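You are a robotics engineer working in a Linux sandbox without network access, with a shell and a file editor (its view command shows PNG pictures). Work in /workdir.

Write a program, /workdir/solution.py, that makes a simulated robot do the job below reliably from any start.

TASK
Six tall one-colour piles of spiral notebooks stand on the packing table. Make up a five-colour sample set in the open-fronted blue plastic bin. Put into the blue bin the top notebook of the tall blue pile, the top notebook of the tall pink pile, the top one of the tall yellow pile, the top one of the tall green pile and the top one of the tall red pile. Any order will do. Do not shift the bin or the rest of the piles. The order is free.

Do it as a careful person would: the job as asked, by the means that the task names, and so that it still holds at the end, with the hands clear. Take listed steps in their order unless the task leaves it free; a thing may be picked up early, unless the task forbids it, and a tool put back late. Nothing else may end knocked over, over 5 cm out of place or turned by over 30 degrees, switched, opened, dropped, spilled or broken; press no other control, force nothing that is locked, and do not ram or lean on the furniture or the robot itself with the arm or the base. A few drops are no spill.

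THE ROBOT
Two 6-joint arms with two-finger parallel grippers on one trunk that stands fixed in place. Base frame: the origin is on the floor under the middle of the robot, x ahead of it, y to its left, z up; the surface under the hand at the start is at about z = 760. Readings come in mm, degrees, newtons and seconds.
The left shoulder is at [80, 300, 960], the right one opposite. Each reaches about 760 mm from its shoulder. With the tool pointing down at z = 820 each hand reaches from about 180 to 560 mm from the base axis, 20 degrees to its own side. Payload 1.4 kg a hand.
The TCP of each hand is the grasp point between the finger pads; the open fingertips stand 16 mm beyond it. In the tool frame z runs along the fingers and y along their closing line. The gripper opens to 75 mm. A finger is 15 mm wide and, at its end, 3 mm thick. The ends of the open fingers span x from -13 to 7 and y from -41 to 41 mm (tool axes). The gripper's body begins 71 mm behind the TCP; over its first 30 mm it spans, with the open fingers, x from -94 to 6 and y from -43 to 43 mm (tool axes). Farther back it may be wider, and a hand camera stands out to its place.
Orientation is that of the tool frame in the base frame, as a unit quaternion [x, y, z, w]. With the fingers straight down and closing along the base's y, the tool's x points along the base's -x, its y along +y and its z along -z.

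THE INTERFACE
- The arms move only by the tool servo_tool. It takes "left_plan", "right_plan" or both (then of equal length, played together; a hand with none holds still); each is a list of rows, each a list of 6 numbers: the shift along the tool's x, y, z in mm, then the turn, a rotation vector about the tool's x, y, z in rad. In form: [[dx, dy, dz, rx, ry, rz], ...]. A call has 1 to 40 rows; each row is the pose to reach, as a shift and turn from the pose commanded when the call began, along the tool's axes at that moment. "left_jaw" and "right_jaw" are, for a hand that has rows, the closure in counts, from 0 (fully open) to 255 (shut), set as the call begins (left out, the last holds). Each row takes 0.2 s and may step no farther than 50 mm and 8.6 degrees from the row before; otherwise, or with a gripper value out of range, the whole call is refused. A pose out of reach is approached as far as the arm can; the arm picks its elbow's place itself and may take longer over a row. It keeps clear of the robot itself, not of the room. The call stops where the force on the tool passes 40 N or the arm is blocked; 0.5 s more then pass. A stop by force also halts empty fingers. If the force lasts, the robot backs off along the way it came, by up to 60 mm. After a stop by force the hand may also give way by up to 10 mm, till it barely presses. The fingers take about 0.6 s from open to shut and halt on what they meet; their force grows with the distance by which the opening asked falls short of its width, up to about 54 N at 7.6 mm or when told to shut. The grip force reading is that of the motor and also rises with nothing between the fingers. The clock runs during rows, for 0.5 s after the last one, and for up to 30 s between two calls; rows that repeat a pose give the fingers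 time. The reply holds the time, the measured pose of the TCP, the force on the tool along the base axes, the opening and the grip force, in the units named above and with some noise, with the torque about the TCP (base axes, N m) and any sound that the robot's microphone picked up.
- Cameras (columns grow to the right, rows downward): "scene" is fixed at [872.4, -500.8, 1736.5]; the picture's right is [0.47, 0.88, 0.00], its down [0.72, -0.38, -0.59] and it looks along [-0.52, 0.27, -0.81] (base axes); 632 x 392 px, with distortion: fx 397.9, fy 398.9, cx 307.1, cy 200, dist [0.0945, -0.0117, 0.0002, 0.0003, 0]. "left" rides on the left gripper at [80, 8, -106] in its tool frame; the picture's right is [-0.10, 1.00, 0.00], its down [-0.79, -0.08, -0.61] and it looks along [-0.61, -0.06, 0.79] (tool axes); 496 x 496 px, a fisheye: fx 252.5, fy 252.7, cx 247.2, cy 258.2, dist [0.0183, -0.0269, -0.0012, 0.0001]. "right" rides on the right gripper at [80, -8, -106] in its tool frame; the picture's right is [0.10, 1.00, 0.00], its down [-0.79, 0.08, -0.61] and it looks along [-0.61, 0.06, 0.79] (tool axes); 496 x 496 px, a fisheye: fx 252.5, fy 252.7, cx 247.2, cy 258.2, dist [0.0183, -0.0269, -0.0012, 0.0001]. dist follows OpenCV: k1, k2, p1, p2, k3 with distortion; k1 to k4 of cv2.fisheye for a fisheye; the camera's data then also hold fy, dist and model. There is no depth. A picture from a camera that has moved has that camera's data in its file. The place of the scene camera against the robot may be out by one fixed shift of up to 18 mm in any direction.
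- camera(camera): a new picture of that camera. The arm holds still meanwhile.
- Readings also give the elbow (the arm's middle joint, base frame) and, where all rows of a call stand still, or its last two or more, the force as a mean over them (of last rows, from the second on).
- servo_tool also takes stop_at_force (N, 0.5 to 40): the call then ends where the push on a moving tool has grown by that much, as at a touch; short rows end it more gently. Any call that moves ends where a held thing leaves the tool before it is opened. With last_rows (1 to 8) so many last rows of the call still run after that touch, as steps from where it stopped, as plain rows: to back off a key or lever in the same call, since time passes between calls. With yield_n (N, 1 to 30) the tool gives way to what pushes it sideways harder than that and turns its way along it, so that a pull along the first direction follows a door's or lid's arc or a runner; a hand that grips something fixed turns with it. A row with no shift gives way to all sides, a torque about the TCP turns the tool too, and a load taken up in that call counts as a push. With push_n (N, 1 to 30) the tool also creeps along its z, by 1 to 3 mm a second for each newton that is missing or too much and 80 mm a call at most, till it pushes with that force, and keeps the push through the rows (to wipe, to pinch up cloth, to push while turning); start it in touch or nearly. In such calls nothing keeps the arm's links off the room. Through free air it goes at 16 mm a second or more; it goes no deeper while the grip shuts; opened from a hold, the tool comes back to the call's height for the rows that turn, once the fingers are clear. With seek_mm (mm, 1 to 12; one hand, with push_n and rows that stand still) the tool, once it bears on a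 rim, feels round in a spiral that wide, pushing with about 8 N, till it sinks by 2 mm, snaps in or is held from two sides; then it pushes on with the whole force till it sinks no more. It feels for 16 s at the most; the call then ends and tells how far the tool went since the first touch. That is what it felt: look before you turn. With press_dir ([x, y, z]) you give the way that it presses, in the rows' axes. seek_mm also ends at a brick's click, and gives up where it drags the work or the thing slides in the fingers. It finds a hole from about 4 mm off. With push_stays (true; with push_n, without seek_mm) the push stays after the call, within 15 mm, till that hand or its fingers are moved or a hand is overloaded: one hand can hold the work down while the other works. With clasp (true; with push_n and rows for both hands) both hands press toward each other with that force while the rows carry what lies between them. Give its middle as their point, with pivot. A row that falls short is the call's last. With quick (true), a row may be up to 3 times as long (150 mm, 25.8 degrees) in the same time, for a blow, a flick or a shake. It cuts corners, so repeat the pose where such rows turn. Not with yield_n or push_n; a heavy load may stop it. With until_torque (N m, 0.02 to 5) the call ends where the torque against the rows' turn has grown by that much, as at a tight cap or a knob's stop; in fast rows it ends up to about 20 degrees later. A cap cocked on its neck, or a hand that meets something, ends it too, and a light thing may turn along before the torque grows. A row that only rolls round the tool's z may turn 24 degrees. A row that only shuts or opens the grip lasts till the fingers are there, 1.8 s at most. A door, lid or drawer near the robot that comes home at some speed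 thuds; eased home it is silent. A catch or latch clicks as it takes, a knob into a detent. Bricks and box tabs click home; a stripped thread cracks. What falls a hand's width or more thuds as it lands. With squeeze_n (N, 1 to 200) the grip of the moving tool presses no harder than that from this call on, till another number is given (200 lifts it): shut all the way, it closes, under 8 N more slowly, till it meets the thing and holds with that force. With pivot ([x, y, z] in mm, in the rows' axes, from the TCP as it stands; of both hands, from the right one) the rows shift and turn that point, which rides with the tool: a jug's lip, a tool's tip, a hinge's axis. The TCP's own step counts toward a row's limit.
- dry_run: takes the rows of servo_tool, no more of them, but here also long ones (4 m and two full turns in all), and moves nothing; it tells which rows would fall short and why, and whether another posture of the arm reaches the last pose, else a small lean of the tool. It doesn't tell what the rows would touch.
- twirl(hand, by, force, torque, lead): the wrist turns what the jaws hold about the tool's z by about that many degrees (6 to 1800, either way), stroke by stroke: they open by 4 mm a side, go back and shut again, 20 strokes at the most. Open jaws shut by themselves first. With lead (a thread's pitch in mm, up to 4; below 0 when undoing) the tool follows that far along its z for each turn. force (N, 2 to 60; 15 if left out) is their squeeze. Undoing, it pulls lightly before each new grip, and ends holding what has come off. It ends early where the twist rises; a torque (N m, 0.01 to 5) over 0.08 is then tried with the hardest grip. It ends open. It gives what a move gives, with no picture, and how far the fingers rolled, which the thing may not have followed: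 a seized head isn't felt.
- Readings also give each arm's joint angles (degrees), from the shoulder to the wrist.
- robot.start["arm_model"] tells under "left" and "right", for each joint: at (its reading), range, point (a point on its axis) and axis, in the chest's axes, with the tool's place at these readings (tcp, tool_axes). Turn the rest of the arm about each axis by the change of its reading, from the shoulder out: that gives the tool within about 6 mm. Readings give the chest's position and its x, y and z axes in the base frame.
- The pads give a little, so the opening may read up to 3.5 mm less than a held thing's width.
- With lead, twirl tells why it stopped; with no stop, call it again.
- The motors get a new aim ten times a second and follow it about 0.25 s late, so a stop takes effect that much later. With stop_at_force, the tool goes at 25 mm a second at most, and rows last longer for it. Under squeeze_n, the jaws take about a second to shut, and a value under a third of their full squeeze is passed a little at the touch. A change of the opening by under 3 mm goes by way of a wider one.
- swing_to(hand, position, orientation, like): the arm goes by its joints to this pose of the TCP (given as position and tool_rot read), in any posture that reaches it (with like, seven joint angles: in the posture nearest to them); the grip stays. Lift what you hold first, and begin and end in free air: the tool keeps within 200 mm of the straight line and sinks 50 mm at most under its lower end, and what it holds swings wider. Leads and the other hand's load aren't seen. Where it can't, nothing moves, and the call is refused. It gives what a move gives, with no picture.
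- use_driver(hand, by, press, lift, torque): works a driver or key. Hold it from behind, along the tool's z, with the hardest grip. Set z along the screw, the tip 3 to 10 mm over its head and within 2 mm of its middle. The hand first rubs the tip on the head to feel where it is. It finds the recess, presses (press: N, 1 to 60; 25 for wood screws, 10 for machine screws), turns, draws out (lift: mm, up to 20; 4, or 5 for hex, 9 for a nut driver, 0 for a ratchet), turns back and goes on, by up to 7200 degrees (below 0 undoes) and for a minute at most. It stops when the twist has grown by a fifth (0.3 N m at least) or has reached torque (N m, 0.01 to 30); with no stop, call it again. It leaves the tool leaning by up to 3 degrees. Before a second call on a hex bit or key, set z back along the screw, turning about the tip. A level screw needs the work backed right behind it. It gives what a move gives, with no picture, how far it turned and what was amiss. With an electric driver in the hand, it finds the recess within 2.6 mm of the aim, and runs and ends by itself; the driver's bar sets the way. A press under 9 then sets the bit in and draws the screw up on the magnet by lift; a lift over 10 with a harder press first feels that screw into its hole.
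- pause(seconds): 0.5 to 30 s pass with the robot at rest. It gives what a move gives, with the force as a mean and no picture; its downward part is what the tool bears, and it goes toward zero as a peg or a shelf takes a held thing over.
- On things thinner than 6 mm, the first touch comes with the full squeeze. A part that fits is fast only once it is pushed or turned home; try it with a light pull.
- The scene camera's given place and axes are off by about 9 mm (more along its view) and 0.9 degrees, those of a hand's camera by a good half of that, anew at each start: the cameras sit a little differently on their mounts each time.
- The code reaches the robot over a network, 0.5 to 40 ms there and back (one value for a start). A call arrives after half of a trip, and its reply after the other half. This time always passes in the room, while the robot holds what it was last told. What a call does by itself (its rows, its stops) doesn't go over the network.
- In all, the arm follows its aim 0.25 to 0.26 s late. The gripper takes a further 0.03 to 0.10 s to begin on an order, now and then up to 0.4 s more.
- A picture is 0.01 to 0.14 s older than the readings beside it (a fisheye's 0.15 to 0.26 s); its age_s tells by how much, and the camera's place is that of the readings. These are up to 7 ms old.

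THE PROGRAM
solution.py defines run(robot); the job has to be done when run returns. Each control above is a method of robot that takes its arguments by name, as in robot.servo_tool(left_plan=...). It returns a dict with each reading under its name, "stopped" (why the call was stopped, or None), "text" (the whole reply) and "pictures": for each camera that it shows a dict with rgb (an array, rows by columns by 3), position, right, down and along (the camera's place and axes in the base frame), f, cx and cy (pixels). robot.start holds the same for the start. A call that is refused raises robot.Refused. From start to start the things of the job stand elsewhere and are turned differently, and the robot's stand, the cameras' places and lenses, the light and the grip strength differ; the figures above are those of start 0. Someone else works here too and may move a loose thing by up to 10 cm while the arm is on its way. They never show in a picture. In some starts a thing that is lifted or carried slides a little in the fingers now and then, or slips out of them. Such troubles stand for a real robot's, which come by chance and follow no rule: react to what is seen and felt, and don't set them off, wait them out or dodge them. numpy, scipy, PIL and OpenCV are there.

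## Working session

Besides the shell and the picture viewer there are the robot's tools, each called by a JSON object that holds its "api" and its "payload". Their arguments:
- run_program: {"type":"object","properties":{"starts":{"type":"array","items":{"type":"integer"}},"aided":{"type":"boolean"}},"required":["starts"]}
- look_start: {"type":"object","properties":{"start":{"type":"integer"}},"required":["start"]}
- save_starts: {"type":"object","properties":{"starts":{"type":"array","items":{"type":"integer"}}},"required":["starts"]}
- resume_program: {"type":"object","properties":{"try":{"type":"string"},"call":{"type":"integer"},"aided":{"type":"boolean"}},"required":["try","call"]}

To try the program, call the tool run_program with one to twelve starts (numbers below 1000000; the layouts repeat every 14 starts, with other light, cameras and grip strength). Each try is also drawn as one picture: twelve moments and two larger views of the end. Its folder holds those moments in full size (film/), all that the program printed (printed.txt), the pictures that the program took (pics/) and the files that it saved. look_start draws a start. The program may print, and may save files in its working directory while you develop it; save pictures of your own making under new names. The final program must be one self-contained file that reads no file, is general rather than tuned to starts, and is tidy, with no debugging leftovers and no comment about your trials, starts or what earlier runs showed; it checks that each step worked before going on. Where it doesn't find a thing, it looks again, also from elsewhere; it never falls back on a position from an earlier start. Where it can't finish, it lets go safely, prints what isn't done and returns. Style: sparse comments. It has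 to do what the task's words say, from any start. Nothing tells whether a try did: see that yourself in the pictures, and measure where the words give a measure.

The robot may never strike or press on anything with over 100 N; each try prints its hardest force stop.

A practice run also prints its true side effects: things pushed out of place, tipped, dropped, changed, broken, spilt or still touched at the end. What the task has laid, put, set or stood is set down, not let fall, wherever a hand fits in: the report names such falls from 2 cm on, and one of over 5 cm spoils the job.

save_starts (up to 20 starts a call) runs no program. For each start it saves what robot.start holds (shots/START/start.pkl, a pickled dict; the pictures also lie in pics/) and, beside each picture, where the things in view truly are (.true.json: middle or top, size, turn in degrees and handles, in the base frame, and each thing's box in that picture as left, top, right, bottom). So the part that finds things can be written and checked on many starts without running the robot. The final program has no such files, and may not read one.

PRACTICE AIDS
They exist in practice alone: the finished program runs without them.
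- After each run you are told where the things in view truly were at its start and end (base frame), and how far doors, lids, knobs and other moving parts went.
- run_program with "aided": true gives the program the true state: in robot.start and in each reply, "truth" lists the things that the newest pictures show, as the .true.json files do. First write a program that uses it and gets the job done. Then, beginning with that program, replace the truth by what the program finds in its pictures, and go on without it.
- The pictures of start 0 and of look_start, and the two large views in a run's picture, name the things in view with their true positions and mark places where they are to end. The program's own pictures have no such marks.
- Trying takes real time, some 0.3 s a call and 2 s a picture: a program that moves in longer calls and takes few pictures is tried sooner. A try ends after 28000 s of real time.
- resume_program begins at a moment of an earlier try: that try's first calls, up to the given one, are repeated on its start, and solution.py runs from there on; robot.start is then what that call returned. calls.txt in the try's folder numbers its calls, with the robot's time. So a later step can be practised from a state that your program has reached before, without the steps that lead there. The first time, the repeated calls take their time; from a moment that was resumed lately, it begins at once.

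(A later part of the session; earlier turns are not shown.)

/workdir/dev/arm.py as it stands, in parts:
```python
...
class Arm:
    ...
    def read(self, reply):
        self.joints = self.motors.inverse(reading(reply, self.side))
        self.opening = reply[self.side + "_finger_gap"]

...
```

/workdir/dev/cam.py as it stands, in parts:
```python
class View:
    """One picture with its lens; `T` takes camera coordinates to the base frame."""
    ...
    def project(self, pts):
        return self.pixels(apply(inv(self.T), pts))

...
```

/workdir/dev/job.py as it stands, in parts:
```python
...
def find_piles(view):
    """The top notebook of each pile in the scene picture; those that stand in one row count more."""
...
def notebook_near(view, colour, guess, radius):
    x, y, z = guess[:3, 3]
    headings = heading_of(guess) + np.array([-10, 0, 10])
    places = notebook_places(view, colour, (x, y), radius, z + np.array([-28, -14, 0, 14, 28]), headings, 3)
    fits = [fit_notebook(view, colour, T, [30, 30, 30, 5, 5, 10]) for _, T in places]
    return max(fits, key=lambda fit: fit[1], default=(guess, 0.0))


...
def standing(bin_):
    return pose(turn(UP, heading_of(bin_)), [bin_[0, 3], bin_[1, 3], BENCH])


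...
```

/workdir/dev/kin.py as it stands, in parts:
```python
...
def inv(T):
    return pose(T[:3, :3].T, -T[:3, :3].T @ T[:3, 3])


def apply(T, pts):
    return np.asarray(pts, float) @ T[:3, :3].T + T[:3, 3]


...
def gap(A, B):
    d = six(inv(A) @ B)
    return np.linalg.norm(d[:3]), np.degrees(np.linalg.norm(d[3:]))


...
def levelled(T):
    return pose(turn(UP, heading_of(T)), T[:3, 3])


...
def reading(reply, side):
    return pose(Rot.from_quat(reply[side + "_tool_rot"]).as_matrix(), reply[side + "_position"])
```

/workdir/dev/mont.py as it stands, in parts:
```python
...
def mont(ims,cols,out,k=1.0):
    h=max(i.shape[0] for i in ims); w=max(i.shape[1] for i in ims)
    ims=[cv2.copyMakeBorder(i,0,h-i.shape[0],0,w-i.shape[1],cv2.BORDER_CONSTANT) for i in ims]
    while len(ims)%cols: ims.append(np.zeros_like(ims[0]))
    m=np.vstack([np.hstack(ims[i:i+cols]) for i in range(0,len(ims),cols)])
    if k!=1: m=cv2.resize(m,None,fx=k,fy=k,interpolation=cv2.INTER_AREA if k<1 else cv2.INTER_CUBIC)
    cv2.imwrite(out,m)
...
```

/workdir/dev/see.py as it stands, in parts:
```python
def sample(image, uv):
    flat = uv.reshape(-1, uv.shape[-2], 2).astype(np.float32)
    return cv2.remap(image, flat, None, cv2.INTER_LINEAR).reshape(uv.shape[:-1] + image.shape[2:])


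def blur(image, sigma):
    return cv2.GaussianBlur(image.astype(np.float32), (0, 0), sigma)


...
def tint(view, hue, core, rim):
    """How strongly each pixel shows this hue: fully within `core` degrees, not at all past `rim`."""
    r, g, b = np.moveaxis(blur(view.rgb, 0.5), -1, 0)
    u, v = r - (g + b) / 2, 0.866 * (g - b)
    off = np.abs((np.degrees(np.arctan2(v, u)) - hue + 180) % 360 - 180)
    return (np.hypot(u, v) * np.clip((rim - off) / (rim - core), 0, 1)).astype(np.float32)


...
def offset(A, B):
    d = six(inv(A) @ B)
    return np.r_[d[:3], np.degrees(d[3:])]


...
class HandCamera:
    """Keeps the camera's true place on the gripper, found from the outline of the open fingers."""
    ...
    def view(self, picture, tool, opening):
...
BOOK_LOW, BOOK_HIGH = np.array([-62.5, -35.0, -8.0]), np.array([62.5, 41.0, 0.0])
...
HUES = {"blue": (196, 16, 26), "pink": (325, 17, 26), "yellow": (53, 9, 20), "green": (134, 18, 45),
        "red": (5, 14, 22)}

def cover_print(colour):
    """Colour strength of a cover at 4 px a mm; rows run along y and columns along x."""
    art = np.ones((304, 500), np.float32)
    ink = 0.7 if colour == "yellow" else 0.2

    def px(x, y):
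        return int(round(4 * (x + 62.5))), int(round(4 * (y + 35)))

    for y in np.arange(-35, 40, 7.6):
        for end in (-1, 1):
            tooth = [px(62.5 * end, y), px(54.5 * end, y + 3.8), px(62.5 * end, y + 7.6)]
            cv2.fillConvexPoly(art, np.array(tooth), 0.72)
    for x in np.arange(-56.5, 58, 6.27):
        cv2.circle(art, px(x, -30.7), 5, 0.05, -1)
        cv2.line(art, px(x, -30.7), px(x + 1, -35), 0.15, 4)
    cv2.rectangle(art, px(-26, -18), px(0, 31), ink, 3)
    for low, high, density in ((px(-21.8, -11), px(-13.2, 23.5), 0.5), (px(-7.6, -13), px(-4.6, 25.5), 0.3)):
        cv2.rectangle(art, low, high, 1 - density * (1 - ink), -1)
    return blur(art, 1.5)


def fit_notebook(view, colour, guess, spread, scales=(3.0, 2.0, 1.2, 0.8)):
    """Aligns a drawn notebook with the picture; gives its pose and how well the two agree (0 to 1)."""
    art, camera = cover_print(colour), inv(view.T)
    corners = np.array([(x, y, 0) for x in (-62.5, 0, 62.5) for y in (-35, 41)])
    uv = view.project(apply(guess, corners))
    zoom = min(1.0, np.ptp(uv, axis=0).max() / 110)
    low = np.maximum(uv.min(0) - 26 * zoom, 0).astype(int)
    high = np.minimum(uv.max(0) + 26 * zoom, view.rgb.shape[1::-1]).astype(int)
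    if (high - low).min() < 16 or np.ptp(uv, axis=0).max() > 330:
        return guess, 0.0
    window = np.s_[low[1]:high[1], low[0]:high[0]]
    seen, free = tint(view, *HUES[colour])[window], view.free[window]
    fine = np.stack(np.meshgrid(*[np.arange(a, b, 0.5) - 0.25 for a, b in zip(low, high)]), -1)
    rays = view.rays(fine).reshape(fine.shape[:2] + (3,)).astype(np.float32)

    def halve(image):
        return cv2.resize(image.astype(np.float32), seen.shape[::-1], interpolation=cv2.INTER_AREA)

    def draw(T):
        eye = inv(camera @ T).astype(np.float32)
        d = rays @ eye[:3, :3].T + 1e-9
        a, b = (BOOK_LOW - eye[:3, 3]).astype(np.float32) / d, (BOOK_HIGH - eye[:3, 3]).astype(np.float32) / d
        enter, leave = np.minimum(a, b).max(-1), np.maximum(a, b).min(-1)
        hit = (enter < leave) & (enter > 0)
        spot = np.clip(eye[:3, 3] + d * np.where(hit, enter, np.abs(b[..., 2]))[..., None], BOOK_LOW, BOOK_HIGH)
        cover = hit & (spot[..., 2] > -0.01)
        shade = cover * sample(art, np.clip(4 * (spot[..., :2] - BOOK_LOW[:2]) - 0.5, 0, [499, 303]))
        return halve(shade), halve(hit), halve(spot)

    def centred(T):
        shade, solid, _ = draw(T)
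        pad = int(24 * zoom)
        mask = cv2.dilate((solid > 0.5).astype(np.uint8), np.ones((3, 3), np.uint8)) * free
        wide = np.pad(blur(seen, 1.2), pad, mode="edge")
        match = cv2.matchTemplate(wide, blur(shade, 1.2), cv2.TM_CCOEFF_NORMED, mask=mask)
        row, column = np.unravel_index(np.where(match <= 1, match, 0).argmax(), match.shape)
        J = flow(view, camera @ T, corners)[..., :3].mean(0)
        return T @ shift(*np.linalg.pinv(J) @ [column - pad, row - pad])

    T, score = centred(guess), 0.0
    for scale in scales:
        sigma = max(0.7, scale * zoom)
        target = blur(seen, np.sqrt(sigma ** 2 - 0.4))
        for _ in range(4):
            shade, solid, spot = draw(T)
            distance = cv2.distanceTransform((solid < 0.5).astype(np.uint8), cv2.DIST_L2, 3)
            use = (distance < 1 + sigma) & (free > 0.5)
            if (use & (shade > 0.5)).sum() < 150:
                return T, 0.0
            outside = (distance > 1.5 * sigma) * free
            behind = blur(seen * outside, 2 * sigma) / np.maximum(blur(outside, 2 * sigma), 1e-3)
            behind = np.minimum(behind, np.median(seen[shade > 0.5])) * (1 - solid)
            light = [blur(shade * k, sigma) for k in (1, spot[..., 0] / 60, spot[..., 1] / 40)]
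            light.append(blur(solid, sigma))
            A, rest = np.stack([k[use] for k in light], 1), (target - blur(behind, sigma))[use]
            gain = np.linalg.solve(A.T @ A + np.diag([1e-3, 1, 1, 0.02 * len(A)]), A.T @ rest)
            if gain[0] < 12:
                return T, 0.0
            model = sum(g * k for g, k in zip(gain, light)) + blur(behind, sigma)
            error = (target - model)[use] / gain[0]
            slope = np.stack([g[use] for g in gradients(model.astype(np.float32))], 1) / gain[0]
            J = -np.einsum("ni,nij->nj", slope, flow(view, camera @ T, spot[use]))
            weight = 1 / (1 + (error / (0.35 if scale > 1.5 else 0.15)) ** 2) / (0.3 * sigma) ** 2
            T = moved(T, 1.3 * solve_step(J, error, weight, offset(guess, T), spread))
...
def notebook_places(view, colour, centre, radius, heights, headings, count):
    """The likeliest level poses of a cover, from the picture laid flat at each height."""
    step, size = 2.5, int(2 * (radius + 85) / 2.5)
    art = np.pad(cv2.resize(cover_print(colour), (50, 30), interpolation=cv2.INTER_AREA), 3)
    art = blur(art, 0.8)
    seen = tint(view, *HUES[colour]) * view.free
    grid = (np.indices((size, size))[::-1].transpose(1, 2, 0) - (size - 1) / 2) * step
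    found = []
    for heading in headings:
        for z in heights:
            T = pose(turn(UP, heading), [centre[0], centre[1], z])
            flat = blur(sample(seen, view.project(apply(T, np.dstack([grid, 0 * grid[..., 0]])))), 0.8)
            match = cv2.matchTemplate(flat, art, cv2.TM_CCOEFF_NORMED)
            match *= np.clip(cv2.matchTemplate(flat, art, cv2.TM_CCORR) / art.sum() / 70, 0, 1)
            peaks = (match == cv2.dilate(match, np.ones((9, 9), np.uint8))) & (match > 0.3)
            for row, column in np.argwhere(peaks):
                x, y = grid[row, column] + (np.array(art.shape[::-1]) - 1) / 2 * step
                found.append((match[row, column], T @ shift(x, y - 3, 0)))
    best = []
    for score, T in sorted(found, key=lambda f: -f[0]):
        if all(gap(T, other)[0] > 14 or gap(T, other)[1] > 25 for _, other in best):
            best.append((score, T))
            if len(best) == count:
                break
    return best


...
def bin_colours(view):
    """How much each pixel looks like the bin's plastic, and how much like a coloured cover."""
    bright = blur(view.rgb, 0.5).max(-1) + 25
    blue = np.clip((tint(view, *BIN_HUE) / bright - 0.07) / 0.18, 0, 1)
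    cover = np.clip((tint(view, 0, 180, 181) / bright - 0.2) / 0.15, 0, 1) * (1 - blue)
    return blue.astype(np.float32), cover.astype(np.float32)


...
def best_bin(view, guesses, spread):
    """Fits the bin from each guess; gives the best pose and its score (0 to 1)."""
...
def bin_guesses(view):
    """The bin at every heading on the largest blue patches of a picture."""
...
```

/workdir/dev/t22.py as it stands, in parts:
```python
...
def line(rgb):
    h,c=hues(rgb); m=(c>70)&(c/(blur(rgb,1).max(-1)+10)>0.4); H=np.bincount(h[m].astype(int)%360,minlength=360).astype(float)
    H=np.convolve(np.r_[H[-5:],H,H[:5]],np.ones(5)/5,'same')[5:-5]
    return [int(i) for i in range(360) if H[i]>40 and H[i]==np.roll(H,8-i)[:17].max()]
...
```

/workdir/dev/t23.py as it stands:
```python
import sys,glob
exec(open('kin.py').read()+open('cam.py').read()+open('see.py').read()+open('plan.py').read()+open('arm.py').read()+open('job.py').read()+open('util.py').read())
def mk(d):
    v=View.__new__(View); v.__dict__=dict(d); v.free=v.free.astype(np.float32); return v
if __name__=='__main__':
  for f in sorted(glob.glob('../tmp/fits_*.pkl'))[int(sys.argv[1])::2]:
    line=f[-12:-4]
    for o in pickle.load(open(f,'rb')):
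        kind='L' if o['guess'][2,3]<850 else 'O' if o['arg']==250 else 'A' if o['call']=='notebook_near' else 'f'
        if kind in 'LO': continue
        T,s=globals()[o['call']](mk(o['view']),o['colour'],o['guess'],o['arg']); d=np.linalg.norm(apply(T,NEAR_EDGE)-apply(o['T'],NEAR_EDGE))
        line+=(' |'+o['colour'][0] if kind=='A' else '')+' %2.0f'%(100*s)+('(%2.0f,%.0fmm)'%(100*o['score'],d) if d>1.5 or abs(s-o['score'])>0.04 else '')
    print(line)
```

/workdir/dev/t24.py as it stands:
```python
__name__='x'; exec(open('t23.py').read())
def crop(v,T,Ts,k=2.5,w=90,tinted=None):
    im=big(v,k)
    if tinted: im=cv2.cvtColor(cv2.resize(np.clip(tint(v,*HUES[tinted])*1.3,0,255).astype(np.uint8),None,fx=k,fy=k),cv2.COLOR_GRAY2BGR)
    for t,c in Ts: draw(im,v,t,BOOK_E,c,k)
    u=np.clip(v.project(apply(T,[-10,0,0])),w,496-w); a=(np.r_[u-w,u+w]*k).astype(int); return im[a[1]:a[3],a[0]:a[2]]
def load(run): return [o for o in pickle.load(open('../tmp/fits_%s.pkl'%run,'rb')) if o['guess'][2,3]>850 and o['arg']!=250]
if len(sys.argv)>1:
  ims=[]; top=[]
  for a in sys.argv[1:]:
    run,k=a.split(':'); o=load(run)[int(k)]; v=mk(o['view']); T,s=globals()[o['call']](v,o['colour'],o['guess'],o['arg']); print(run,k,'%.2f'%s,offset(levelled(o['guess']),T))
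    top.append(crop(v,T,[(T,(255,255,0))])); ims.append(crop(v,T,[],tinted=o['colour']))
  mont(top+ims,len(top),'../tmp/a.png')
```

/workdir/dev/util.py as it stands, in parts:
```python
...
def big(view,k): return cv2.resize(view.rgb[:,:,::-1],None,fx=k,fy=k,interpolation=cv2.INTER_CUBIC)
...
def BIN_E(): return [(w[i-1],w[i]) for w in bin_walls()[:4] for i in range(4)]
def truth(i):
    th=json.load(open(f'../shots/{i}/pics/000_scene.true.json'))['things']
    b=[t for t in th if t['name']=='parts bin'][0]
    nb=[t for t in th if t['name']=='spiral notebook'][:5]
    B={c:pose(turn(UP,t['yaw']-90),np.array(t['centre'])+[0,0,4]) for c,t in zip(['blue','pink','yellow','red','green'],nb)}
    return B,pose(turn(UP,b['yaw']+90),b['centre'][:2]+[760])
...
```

View /workdir/tmp/a.png

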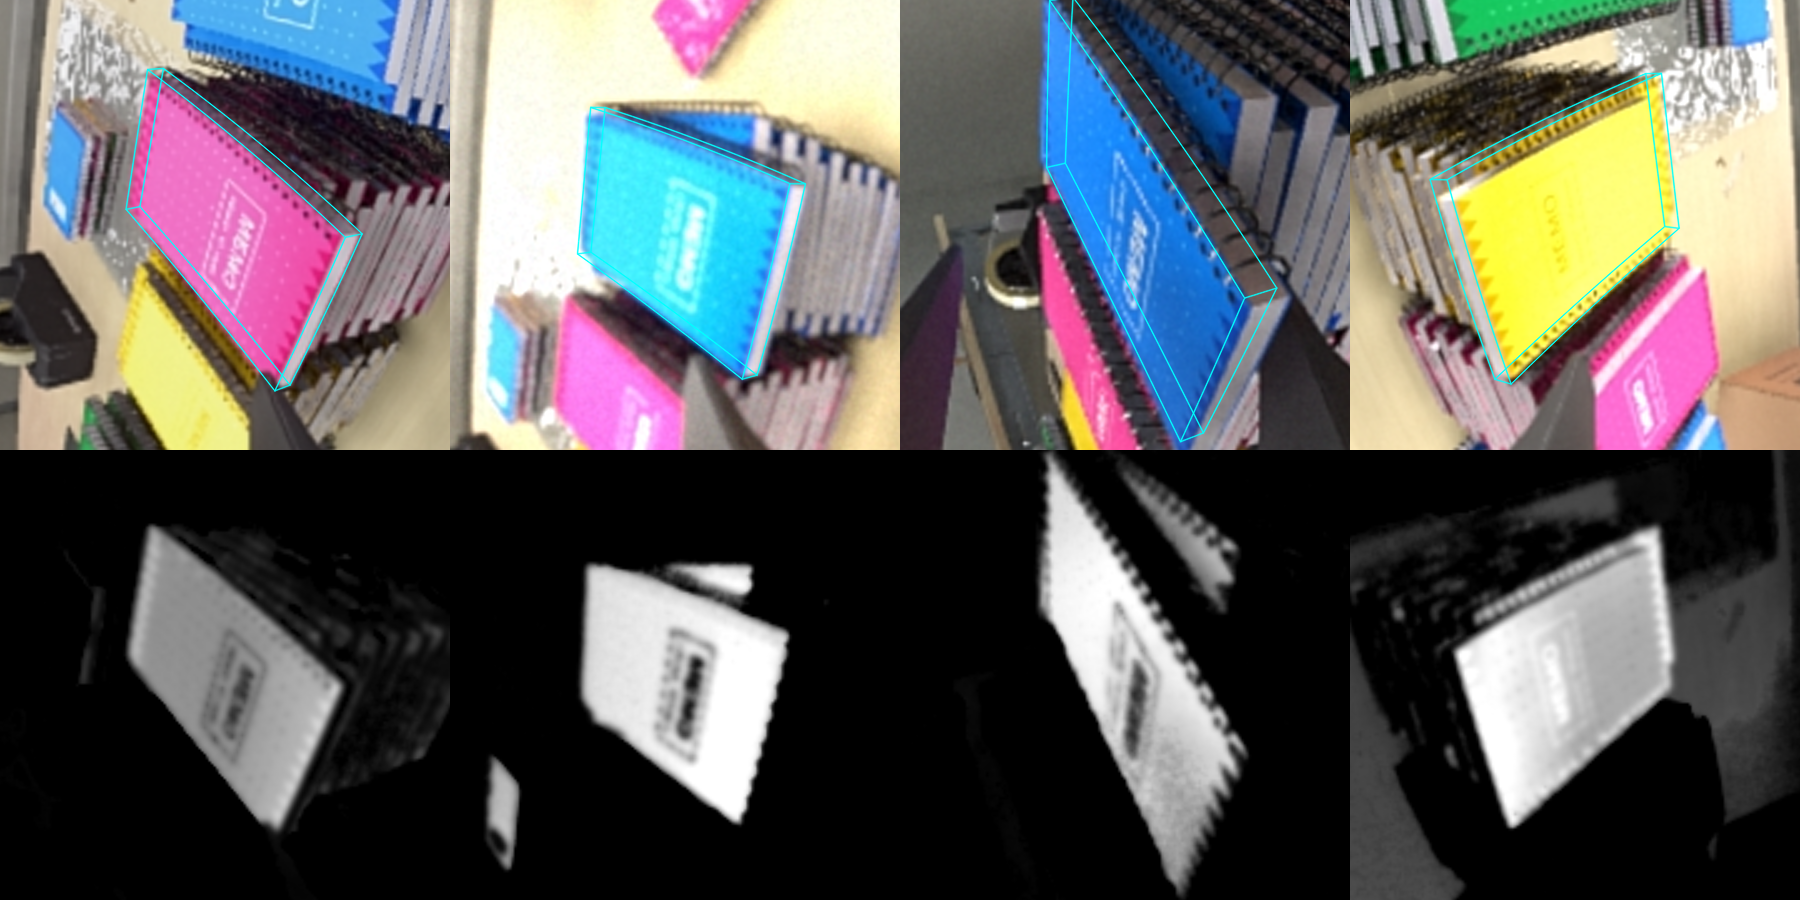

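```bash
cd /workdir/dev && python3 - <<'EOF'
s=open('see.py').read()
a=s.index('def cover_print'); b=s.index('def fit_notebook')
s=s[:a]+'''def cover_print():
    """A cover at 4 px a mm in three layers: the card, the teeth at its ends and the label. Rows run along y."""
    card, teeth, label = np.ones((304, 500), np.float32), *np.zeros((2, 304, 500), np.float32)

    def px(x, y):
        return int(round(4 * (x + 62.5))), int(round(4 * (y + 35)))

    for y, end in product(np.arange(-35, 40, 7.6), (-1, 1)):
        cv2.fillConvexPoly(teeth, np.array([px(62.5 * end, y), px(54.5 * end, y + 3.8), px(62.5 * end, y + 7.6)]), 1)
    for x in np.arange(-56.5, 58, 6.27):
        cv2.circle(card, px(x, -30.7), 5, 0.05, -1)
        cv2.line(card, px(x, -30.7), px(x + 1, -35), 0.15, 4)
    cv2.rectangle(label, px(-26, -18), px(0, 31), 1, 3)
    cv2.rectangle(label, px(-21.8, -11), px(-13.2, 23.5), 0.5, -1)
    cv2.rectangle(label, px(-7.6, -13), px(-4.6, 25.5), 0.3, -1)
    return blur(np.dstack([card, teeth * card, label]), 1.5)


COVER = cover_print()


def usual_mix(colour):
    """How much of its hue each layer of a cover adds in ordinary light."""
    return np.array([1, -0.2, -0.2 if colour == "yellow" else -0.8], np.float32)


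'''+s[b:]
s=s.replace("    art, camera = cover_print(colour), inv(view.T)\n","    camera, (hue, core, rim) = inv(view.T), HUES[colour]\n")
s=s.replace("tint(view, *HUES[colour])[window]","tint(view, hue, core + 7, rim + 7)[window]")
s=s.replace('''        shade = cover * sample(art, np.clip(4 * (spot[..., :2] - BOOK_LOW[:2]) - 0.5, 0, [499, 303]))
        return halve(shade), halve(hit), halve(spot)
''','''        layers = halve(cover[..., None] * sample(COVER, np.clip(4 * (spot - BOOK_LOW)[..., :2] - 0.5, 0, [499, 303])))
        return layers @ usual_mix(colour), layers, halve(hit), halve(spot)
''').replace("shade, solid, _ = draw(T)","shade, _, solid, _ = draw(T)").replace("shade, solid, spot = draw(T)","shade, layers, solid, spot = draw(T)")
s=s.replace("light.append(blur(solid, sigma))","light += [blur(k, sigma) for k in (solid, layers[..., 1], layers[..., 2])]")
s=s.replace("np.diag([1e-3, 1, 1, 0.02 * len(A)])","np.diag([1e-3, 1, 1, 0.02 * len(A), 0.004 * len(A), 0.001 * len(A)])")
s=s.replace("cv2.resize(cover_print(colour), (50, 30)","cv2.resize(COVER @ usual_mix(colour), (50, 30)")
open('see.py','w').write(s)
j=open('job.py').read()
j=j.replace('''    return max(fits, key=lambda fit: fit[1], default=(guess, 0.0))''','''    fits = [(T, score - 0.02 * max(0, gap(T, levelled(T))[1] - 7)) for T, score in fits]
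    return max(fits, key=lambda fit: fit[1], default=(guess, 0.0))''')
open('job.py','w').write(j)
EOF
(python3 t23.py 0 & python3 t23.py 1; wait) | sed 's/([0-9 ]*,[01]mm)//g'; python3 t24.py 010_start13:4 010_start10:0 010_start2:3 010_start6:8
```

```text
_start10 |b 71( 0,17mm)
_start13 |b 79(67,5mm) 89 85(72,2mm) 78(69,6mm) |p 81(66,13mm) 71(66,10mm) 62(43,51mm)
0_start5 |b 84(85,3mm) 94(92,3mm) 92(89,3mm) 90(84,6mm) |p 75 90 89 89 |y 88 92 90 90 |g 87 89 86 86 |r 86 91 89 89
0_start8 |b 87 91 89 88 |p 83(59,3mm) 93 92 90 |y 85 |y 86 92 91 89 |g 79 87 86 84 |r 80(78,2mm) 90 88 88
9_start7 |b 80(79,3mm) 91(88,2mm) 89(83,3mm) 89(82,2mm) |p 80 90 89 88 |y 85 92 91 91
_start12 |b 79(76,2mm) 92 86(80,5mm) 87 |p 72(67,2mm) 88 85 85 |y 83 88 86 87 |g 85 82 74 73 |r 82(78,3mm) 89 86 85
0_start2 |b 83(83,5mm) 87(81,8mm) 79(70,8mm) 73(64,9mm) |p 76 87 83 81 |y 83 87 79 76 |g 85 81 75 71 |r 83 87 82 81
0_start6 |b 84 92 89 86 |p 77(64,2mm) 90 88 86 |y 69 88 87 86 |g 88 91 86 88 |r 78(75,6mm) 91 87 85
0_start9 |b 86 93 92 89 |p 83 92 91 90(83,2mm) |y 71(69,2mm) 82(83,4mm) 81(84,2mm) 82(84,2mm) |g 82 81 77 74 |r 81(75,2mm) 84 85(85,2mm) 83
010_start13 4 0.81 [ 1.5  3.2  5.8 -1.8 -1.7 -4.9]
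010_start10 0 0.71 [  1.7 -14.   -0.2  -2.4  -1.7   2.3]
010_start2 3 0.73 [-7.7 -5.7  1.9 -0.7 -0.1 -0.6]
010_start6 8 0.69 [-21.   25.8   7.4   2.5   1.1   1.8]
```

View /workdir/tmp/a.png

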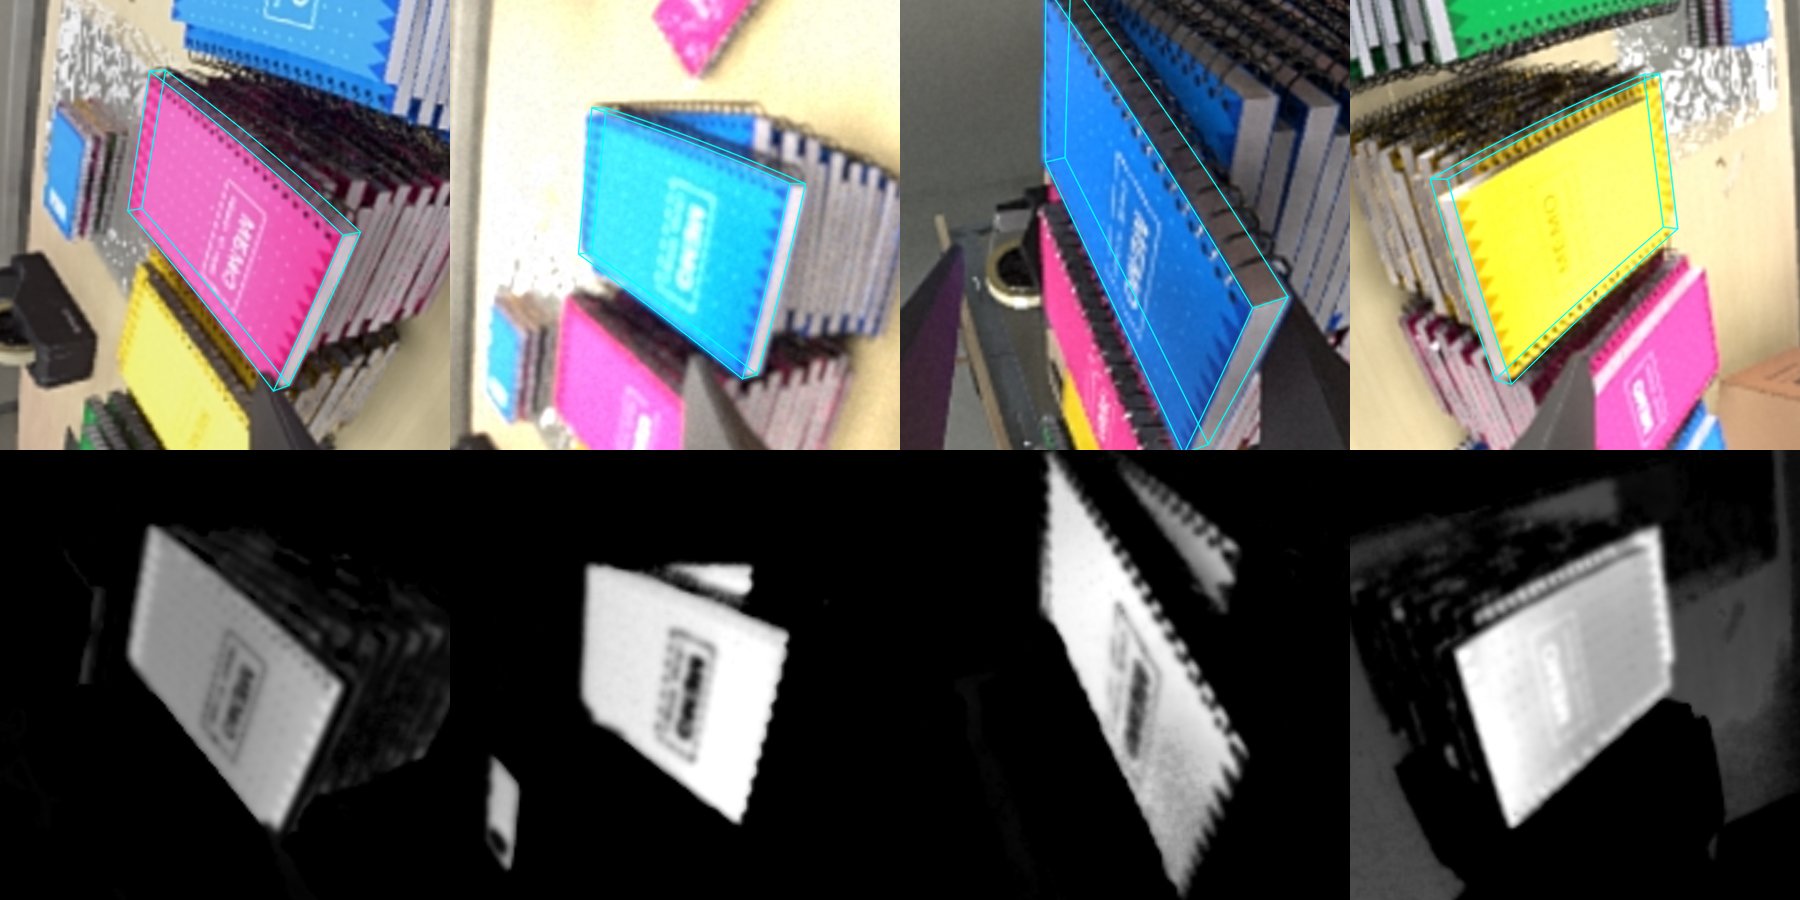

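```bash
cd /workdir/dev && python3 t24.py 010_start9:14 010_start12:14 010_start2:14 010_start9:10
```

```text
010_start9 14 0.77 [-1.6  2.   1.3 -1.3 -0.1  0.2]
010_start12 14 0.74 [-2.   1.   0.6 -2.5 -0.7  0.5]
010_start2 14 0.75 [-0.9  0.   0.6 -3.6 -0.3 -0.3]
010_start9 10 0.81 [ 3.4 -1.6 -0.3  1.8 -0.2  0.1]
```

View /workdir/tmp/a.png

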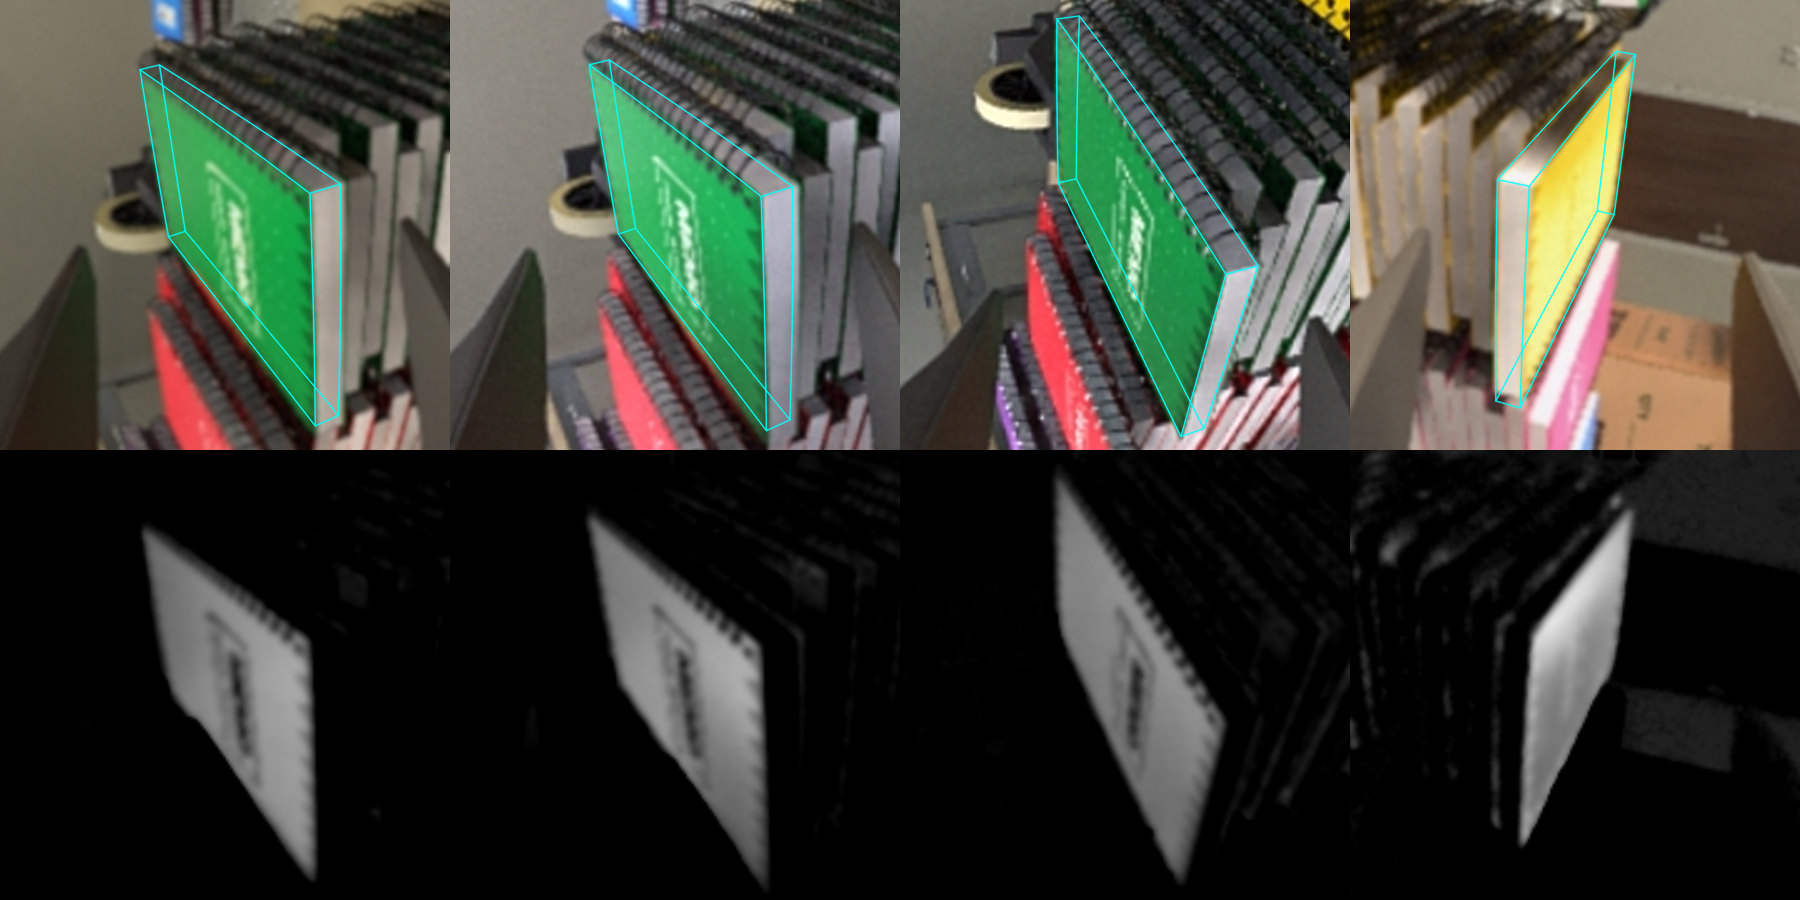

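{"api": "save_starts", "payload": {"starts": [14,15,16,17,19,20,21,22,23,24,26,27,28,29,30,31,33,34,35,36]}}

```text
start 14: the simulator could not run this start; take another
shots/15: start.pkl, pics/000_scene.true.json, pics/000_right.true.json, pics/000_left.true.json
shots/16: start.pkl, pics/000_scene.true.json, pics/000_right.true.json, pics/000_left.true.json
shots/17: start.pkl, pics/000_scene.true.json, pics/000_right.true.json, pics/000_left.true.json
shots/19: start.pkl, pics/000_scene.true.json, pics/000_right.true.json, pics/000_left.true.json
shots/20: start.pkl, pics/000_scene.true.json, pics/000_right.true.json, pics/000_left.true.json
shots/21: start.pkl, pics/000_scene.true.json, pics/000_right.true.json, pics/000_left.true.json
shots/22: start.pkl, pics/000_scene.true.json, pics/000_right.true.json, pics/000_left.true.json
shots/23: start.pkl, pics/000_scene.true.json, pics/000_right.true.json, pics/000_left.true.json
shots/24: start.pkl, pics/000_scene.true.json, pics/000_right.true.json, pics/000_left.true.json
shots/26: start.pkl, pics/000_scene.true.json, pics/000_right.true.json, pics/000_left.true.json
shots/27: start.pkl, pics/000_scene.true.json, pics/000_right.true.json, pics/000_left.true.json
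shots/28: start.pkl, pics/000_scene.true.json, pics/000_right.true.json, pics/000_left.true.json
shots/29: start.pkl, pics/000_scene.true.json, pics/000_right.true.json, pics/000_left.true.json
shots/30: start.pkl, pics/000_scene.true.json, pics/000_right.true.json, pics/000_left.true.json
shots/31: start.pkl, pics/000_scene.true.json, pics/000_right.true.json, pics/000_left.true.json
shots/33: start.pkl, pics/000_scene.true.json, pics/000_right.true.json, pics/000_left.true.json
shots/34: start.pkl, pics/000_scene.true.json, pics/000_right.true.json, pics/000_left.true.json
shots/35: start.pkl, pics/000_scene.true.json, pics/000_right.true.json, pics/000_left.true.json
shots/36: start.pkl, pics/000_scene.true.json, pics/000_right.true.json, pics/000_left.true.json
```

{"api": "save_starts", "payload": {"starts": [37,38,40,41,42,43,44,45,47,48,49,50,51,52,54,55,18,25,32,39]}}

```text
shots/37: start.pkl, pics/000_scene.true.json, pics/000_right.true.json, pics/000_left.true.json
shots/38: start.pkl, pics/000_scene.true.json, pics/000_right.true.json, pics/000_left.true.json
shots/40: start.pkl, pics/000_scene.true.json, pics/000_right.true.json, pics/000_left.true.json
shots/41: start.pkl, pics/000_scene.true.json, pics/000_right.true.json, pics/000_left.true.json
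shots/42: start.pkl, pics/000_scene.true.json, pics/000_right.true.json, pics/000_left.true.json
shots/43: start.pkl, pics/000_scene.true.json, pics/000_right.true.json, pics/000_left.true.json
shots/44: start.pkl, pics/000_scene.true.json, pics/000_right.true.json, pics/000_left.true.json
shots/45: start.pkl, pics/000_scene.true.json, pics/000_right.true.json, pics/000_left.true.json
shots/47: start.pkl, pics/000_scene.true.json, pics/000_right.true.json, pics/000_left.true.json
shots/48: start.pkl, pics/000_scene.true.json, pics/000_right.true.json, pics/000_left.true.json
shots/49: start.pkl, pics/000_scene.true.json, pics/000_right.true.json, pics/000_left.true.json
shots/50: start.pkl, pics/000_scene.true.json, pics/000_right.true.json, pics/000_left.true.json
shots/51: start.pkl, pics/000_scene.true.json, pics/000_right.true.json, pics/000_left.true.json
shots/52: start.pkl, pics/000_scene.true.json, pics/000_right.true.json, pics/000_left.true.json
shots/54: start.pkl, pics/000_scene.true.json, pics/000_right.true.json, pics/000_left.true.json
shots/55: start.pkl, pics/000_scene.true.json, pics/000_right.true.json, pics/000_left.true.json
start 18: the simulator could not run this start; take another
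start 25: the simulator could not run this start; take another
start 32: the simulator could not run this start; take another
start 39: the simulator could not run this start; take another
```

```bash
cd /workdir/dev && cat > t25.py <<'EOF'
__name__='x'; exec(open('t23.py').read())
import os,time
for i in sorted(map(int,os.listdir('../shots')))[int(sys.argv[1])::2]:
    S=pickle.load(open(f'../shots/{i}/start.pkl','rb')); v=View(S['pictures']['scene']); B,Tb=truth(i); B0,Tb0=truth(i%14)
    T,s=best_bin(v,bin_guesses(v),[60,60,10,1,1,40]); P=find_piles(v)
    line='%2d bin %.2f %s |'%(i,s,'%2.0fmm %2.0f°'%gap(standing(T),Tb) if T is not None else None)
    for c in HUES: line+=' %s %s'%(c[0],'%3.0f/%2.0f'%gap(P[c],B[c]) if c in P else '  --  ')
    for side in ('left','right'):
        cam=HandCamera(S['pictures'][side],reading(S,side)); cam.view(S['pictures'][side],reading(S,side),75); line+=' %s'%np.round(offset(cam.given,cam.mount)[:3]).astype(int)
    print(line,'' if gap(Tb,Tb0)[0]<2 else 'binmoved %.0f'%gap(Tb,Tb0)[0], '' if gap(B['red'],B0['red'])[0]<2 else 'pilemoved')
EOF
(python3 t25.py 0 > ../tmp/o1.txt & python3 t25.py 1 > ../tmp/o2.txt; wait); cat ../tmp/o1.txt ../tmp/o2.txt | sort -n
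```

```text
 0 bin 0.93 28mm  2° | b  18/ 5 p  21/ 5 y  26/ 5 g  19/ 5 r  23/ 5 [ 4  9 -8] [ 0  0 -6]  
 1 bin 0.94 13mm  2° | b  13/ 0 p  11/ 0 y  13/ 0 g  13/ 0 r  19/ 0 [ 5  3 -6] [ 0  1 11]  
 2 bin 0.90 24mm  0° | b  15/ 5 p  12/ 5 y  14/ 5 g  19/ 5 r  30/ 5 [-2 -8  3] [ 2  3 -9]  
 3 bin 0.63 25mm  2° | b   7/ 0 p  10/ 0 y  13/ 0 g   --   r  43/ 0 [-5  0 -4] [ 0  0 -1]  
 5 bin 0.87 20mm  1° | b  13/ 0 p  13/ 0 y  17/ 0 g  13/ 0 r  23/ 0 [-4 -3 -7] [-1 -1 15]  
 6 bin 0.81 19mm  1° | b  10/ 0 p  10/ 0 y  14/ 0 g  14/ 0 r  25/ 0 [-2 -2 -7] [ 3 -1 -3]  
 7 bin 0.78  5mm  1° | b  25/ 0 p  22/ 0 y  28/ 0 g  13/ 0 r  17/ 0 [ 0 -1  2] [-7  2 -1]  
 8 bin 0.96 23mm  1° | b  13/ 0 p  13/ 0 y  20/ 0 g   --   r  38/10 [3 0 4] [ 1  0 -9]  
 9 bin 0.83 10mm  1° | b   6/ 0 p   9/ 0 y  18/ 0 g  10/ 0 r  22/ 0 [-3  0 -5] [-1 -2 -5]  
10 bin 0.90 27mm  1° | b  18/ 5 p  17/ 5 y  30/ 5 g  15/ 5 r  17/ 5 [0 3 5] [ 1  4 -7]  
12 bin 0.95  7mm  0° | b  17/ 0 p  16/ 0 y  24/ 0 g  14/ 0 r  18/ 0 [-1 -3 -4] [0 1 4]  
13 bin 0.96 20mm  1° | b   9/ 5 p  11/ 5 y  13/ 5 g  13/ 5 r  23/ 5 [-4  3 10] [ 1 -1 -3]  
15 bin 0.92 24mm  1° | b  22/ 0 p  19/ 0 y  20/ 0 g  15/ 0 r  25/ 0 [3 0 6] [ 0  1 -1]  
16 bin 0.91 28mm  1° | b  13/ 5 p  15/ 5 y  18/ 5 g  23/ 5 r  30/ 5 [-3  2 -4] [ 2 -6  3]  
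17 bin 0.45 13mm  1° | b   2/ 0 p   5/ 0 y  13/ 0 g  13/ 0 r  20/ 0 [-1 -2 -1] [ -3   2 -10]  
19 bin 0.90 17mm  3° | b  22/ 0 p  22/ 0 y  39/ 0 g  14/ 0 r  19/ 0 [ 3  5 -6] [ 0  0 -3]  
20 bin 0.88 27mm  0° | b   4/ 0 p   7/ 0 y  32/ 0 g   9/ 0 r  18/ 0 [ 0 -1  1] [ 4  4 -4]  
21 bin 0.84 24mm  2° | b  21/ 0 p  18/ 0 y  22/ 0 g  25/ 0 r  30/ 0 [-1  0  3] [-1  4 -4]  
22 bin 0.95 22mm  2° | b  20/ 0 p  23/ 0 y  23/ 0 g  42/ 0 r  58/ 0 [ -1   2 -13] [0 1 0]  
23 bin 0.94 11mm  3° | b   8/ 0 p   8/ 0 y  30/ 0 g  10/ 0 r  16/ 0 [-4 -6  6] [-10  -3  -1]  
24 bin 0.94 14mm  1° | b  31/ 5 p  28/ 5 y  42/ 5 g  14/ 5 r  18/ 5 [-5  3 -1] [-1  3  8]  
26 bin 0.93 25mm  0° | b  27/ 0 p  28/ 0 y  31/ 0 g  19/ 0 r  21/ 0 [2 6 2] [  5  -5 -16]  
27 bin 0.93 18mm  2° | b  12/ 5 p  13/ 5 y  28/ 5 g  18/ 5 r  21/ 5 [ 6  7 -9] [  2  -2 -25]  
28 bin 0.89 20mm  1° | b   5/ 5 p   5/ 5 y  13/ 5 g  18/ 5 r  29/ 5 [1 7 5] [-3  2  1]  
29 bin 0.83  7mm  2° | b   7/ 0 p   5/ 0 y  12/ 0 g  14/ 0 r  27/ 0 [-2  0 -1] [ 0 -3  5]  
30 bin 0.91  9mm  0° | b  13/ 5 p  15/ 5 y  15/ 5 g  16/ 5 r  26/ 5 [ 3 -3 -2] [ 3  3 -7]  
31 bin 0.86 22mm  1° | b  11/ 0 p  13/ 0 y  21/ 0 g  17/ 0 r  26/ 0 [-2  4  3] [2 0 9]  
33 bin 0.88 26mm  0° | b  16/ 0 p  15/ 0 y  26/ 0 g  13/ 0 r  16/ 0 [ 3 -2 -8] [-1 -3  1]  
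34 bin 0.73 19mm  0° | b  16/ 0 p  17/ 0 y  18/ 0 g  20/ 0 r  25/ 0 [-5 -1  3] [ -1   3 -15]  
35 bin 0.77 19mm  3° | b   4/ 0 p   7/ 0 y  15/ 0 g  12/ 0 r  31/ 0 [  8   2 -10] [-2  3 -5]  
36 bin 0.92 21mm  1° | b  23/ 0 p  22/ 0 y  29/ 0 g  21/ 0 r  32/ 0 [-5  1  3] [-4  2 -1]  
37 bin 0.82 10mm  0° | b   6/ 0 p   4/ 0 y  16/ 0 g  13/ 0 r  30/ 0 [2 3 2] [3 0 1]  
38 bin 0.93  9mm  1° | b  11/ 5 p  11/ 5 y  41/ 5 g  13/ 5 r  18/ 5 [-5  6 -6] [-4  6  2]  
40 bin 0.41 51mm 178° | b  16/ 0 p  16/ 0 y  16/ 0 g  26/ 0 r  33/ 0 [-3  3 -2] [-3  0  4]  
41 bin 0.88  6mm  2° | b   4/ 5 p   4/ 5 y  17/ 5 g  14/ 5 r  22/ 5 [ 3 -3  3] [ 1 -1  2]  
42 bin 0.91  8mm  1° | b  21/ 5 p  21/ 5 y  31/ 5 g  11/ 5 r  17/ 5 [1 2 7] [-1  2 11]  
43 bin 0.94 20mm  0° | b  23/ 0 p  19/ 0 y  26/ 0 g  28/ 0 r  35/ 0 [ 0  3 -5] [3 4 3]  
44 bin 0.92 17mm  1° | b  17/ 5 p  15/ 5 y  19/ 5 g  19/ 5 r  29/ 5 [-3 -1 -5] [-1  4 -6]  
45 bin 0.86 17mm  1° | b  15/ 0 p  13/ 0 y  21/ 0 g  12/ 0 r  18/ 0 [-4 -4  2] [-1  2  0]  
47 bin 0.93 17mm  0° | b  26/ 0 p  30/ 0 y  44/ 0 g  23/ 0 r  21/ 0 [2 6 7] [4 1 7]  
48 bin 0.65 21mm  0° | b  22/ 0 p  24/ 0 y  45/ 0 g  24/ 0 r  23/ 0 [-3  1 -5] [-4 -3  1]  
49 bin 0.76 14mm  2° | b  21/ 0 p  21/ 0 y  26/ 0 g  14/ 0 r  18/ 0 [ 0 -3  0] [ 1  1 10]  
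50 bin 0.71 18mm  1° | b  30/ 0 p  26/ 0 y  30/ 0 g  20/ 0 r  25/ 0 [  1   1 -16] [ 1  4 -6]  
51 bin 0.93 15mm  0° | b  10/ 0 p  10/ 0 y  33/ 0 g  13/ 0 r  20/ 0 [ 0 -2 -6] [2 4 0]  
52 bin 0.92  9mm  1° | b  35/ 5 p  32/ 5 y  19/ 5 g  39/ 5 r  45/ 5 [ 7 -1  9] [-1 -1 -4]  
54 bin 0.90 27mm  1° | b   3/ 0 p   4/ 0 y  15/ 0 g  12/ 0 r  21/ 0 [-2  1 20] [-2 -8 -2]  
55 bin 0.93  9mm  0° | b  24/ 5 p  22/ 5 y  21/ 5 g  26/ 5 r  36/ 5 [ 0 10 -1] [ 2 -3 -5]  
```

```bash
cd /workdir/dev && cat > t26.py <<'EOF'
__name__='x'; exec(open('t23.py').read())
ims=[]
for i,side in ((27,'right'),(54,'left'),(26,'right')):
    S=pickle.load(open(f'../shots/{i}/start.pkl','rb')); cam=HandCamera(S['pictures'][side],reading(S,side)); v=cam.view(S['pictures'][side],np.eye(4),75)
    v.rgb=(255*(v.rgb/255)**0.6).astype(np.uint8); im=big(v,1.7)
    for u in v.project(cam.points): cv2.circle(im,tuple(np.round((u+0.5)*1.7-0.5).astype(int)),1,(0,255,255),-1)
    ims.append(im[330:680,110:740])
for i in (40,17,48):
    S=pickle.load(open(f'../shots/{i}/start.pkl','rb')); v=View(S['pictures']['scene']); T,s=best_bin(v,bin_guesses(v),[60,60,10,1,1,40]); im=big(v,2); draw(im,v,T,BIN_E(),(0,255,255),2)
    b=cv2.cvtColor(cv2.resize((bin_colours(v)[0]*255).astype(np.uint8),None,fx=2,fy=2),cv2.COLOR_GRAY2BGR)
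    u=(v.project(apply(T,[0,0,60]))*2).astype(int); w=np.s_[max(0,u[1]-175):u[1]+175,max(0,u[0]-157):u[0]+157]; ims.append(np.hstack([im[w],b[w]]))
mont(ims,3,'../tmp/a.png')
EOF
python3 t26.py
```

```text
(no output)
```

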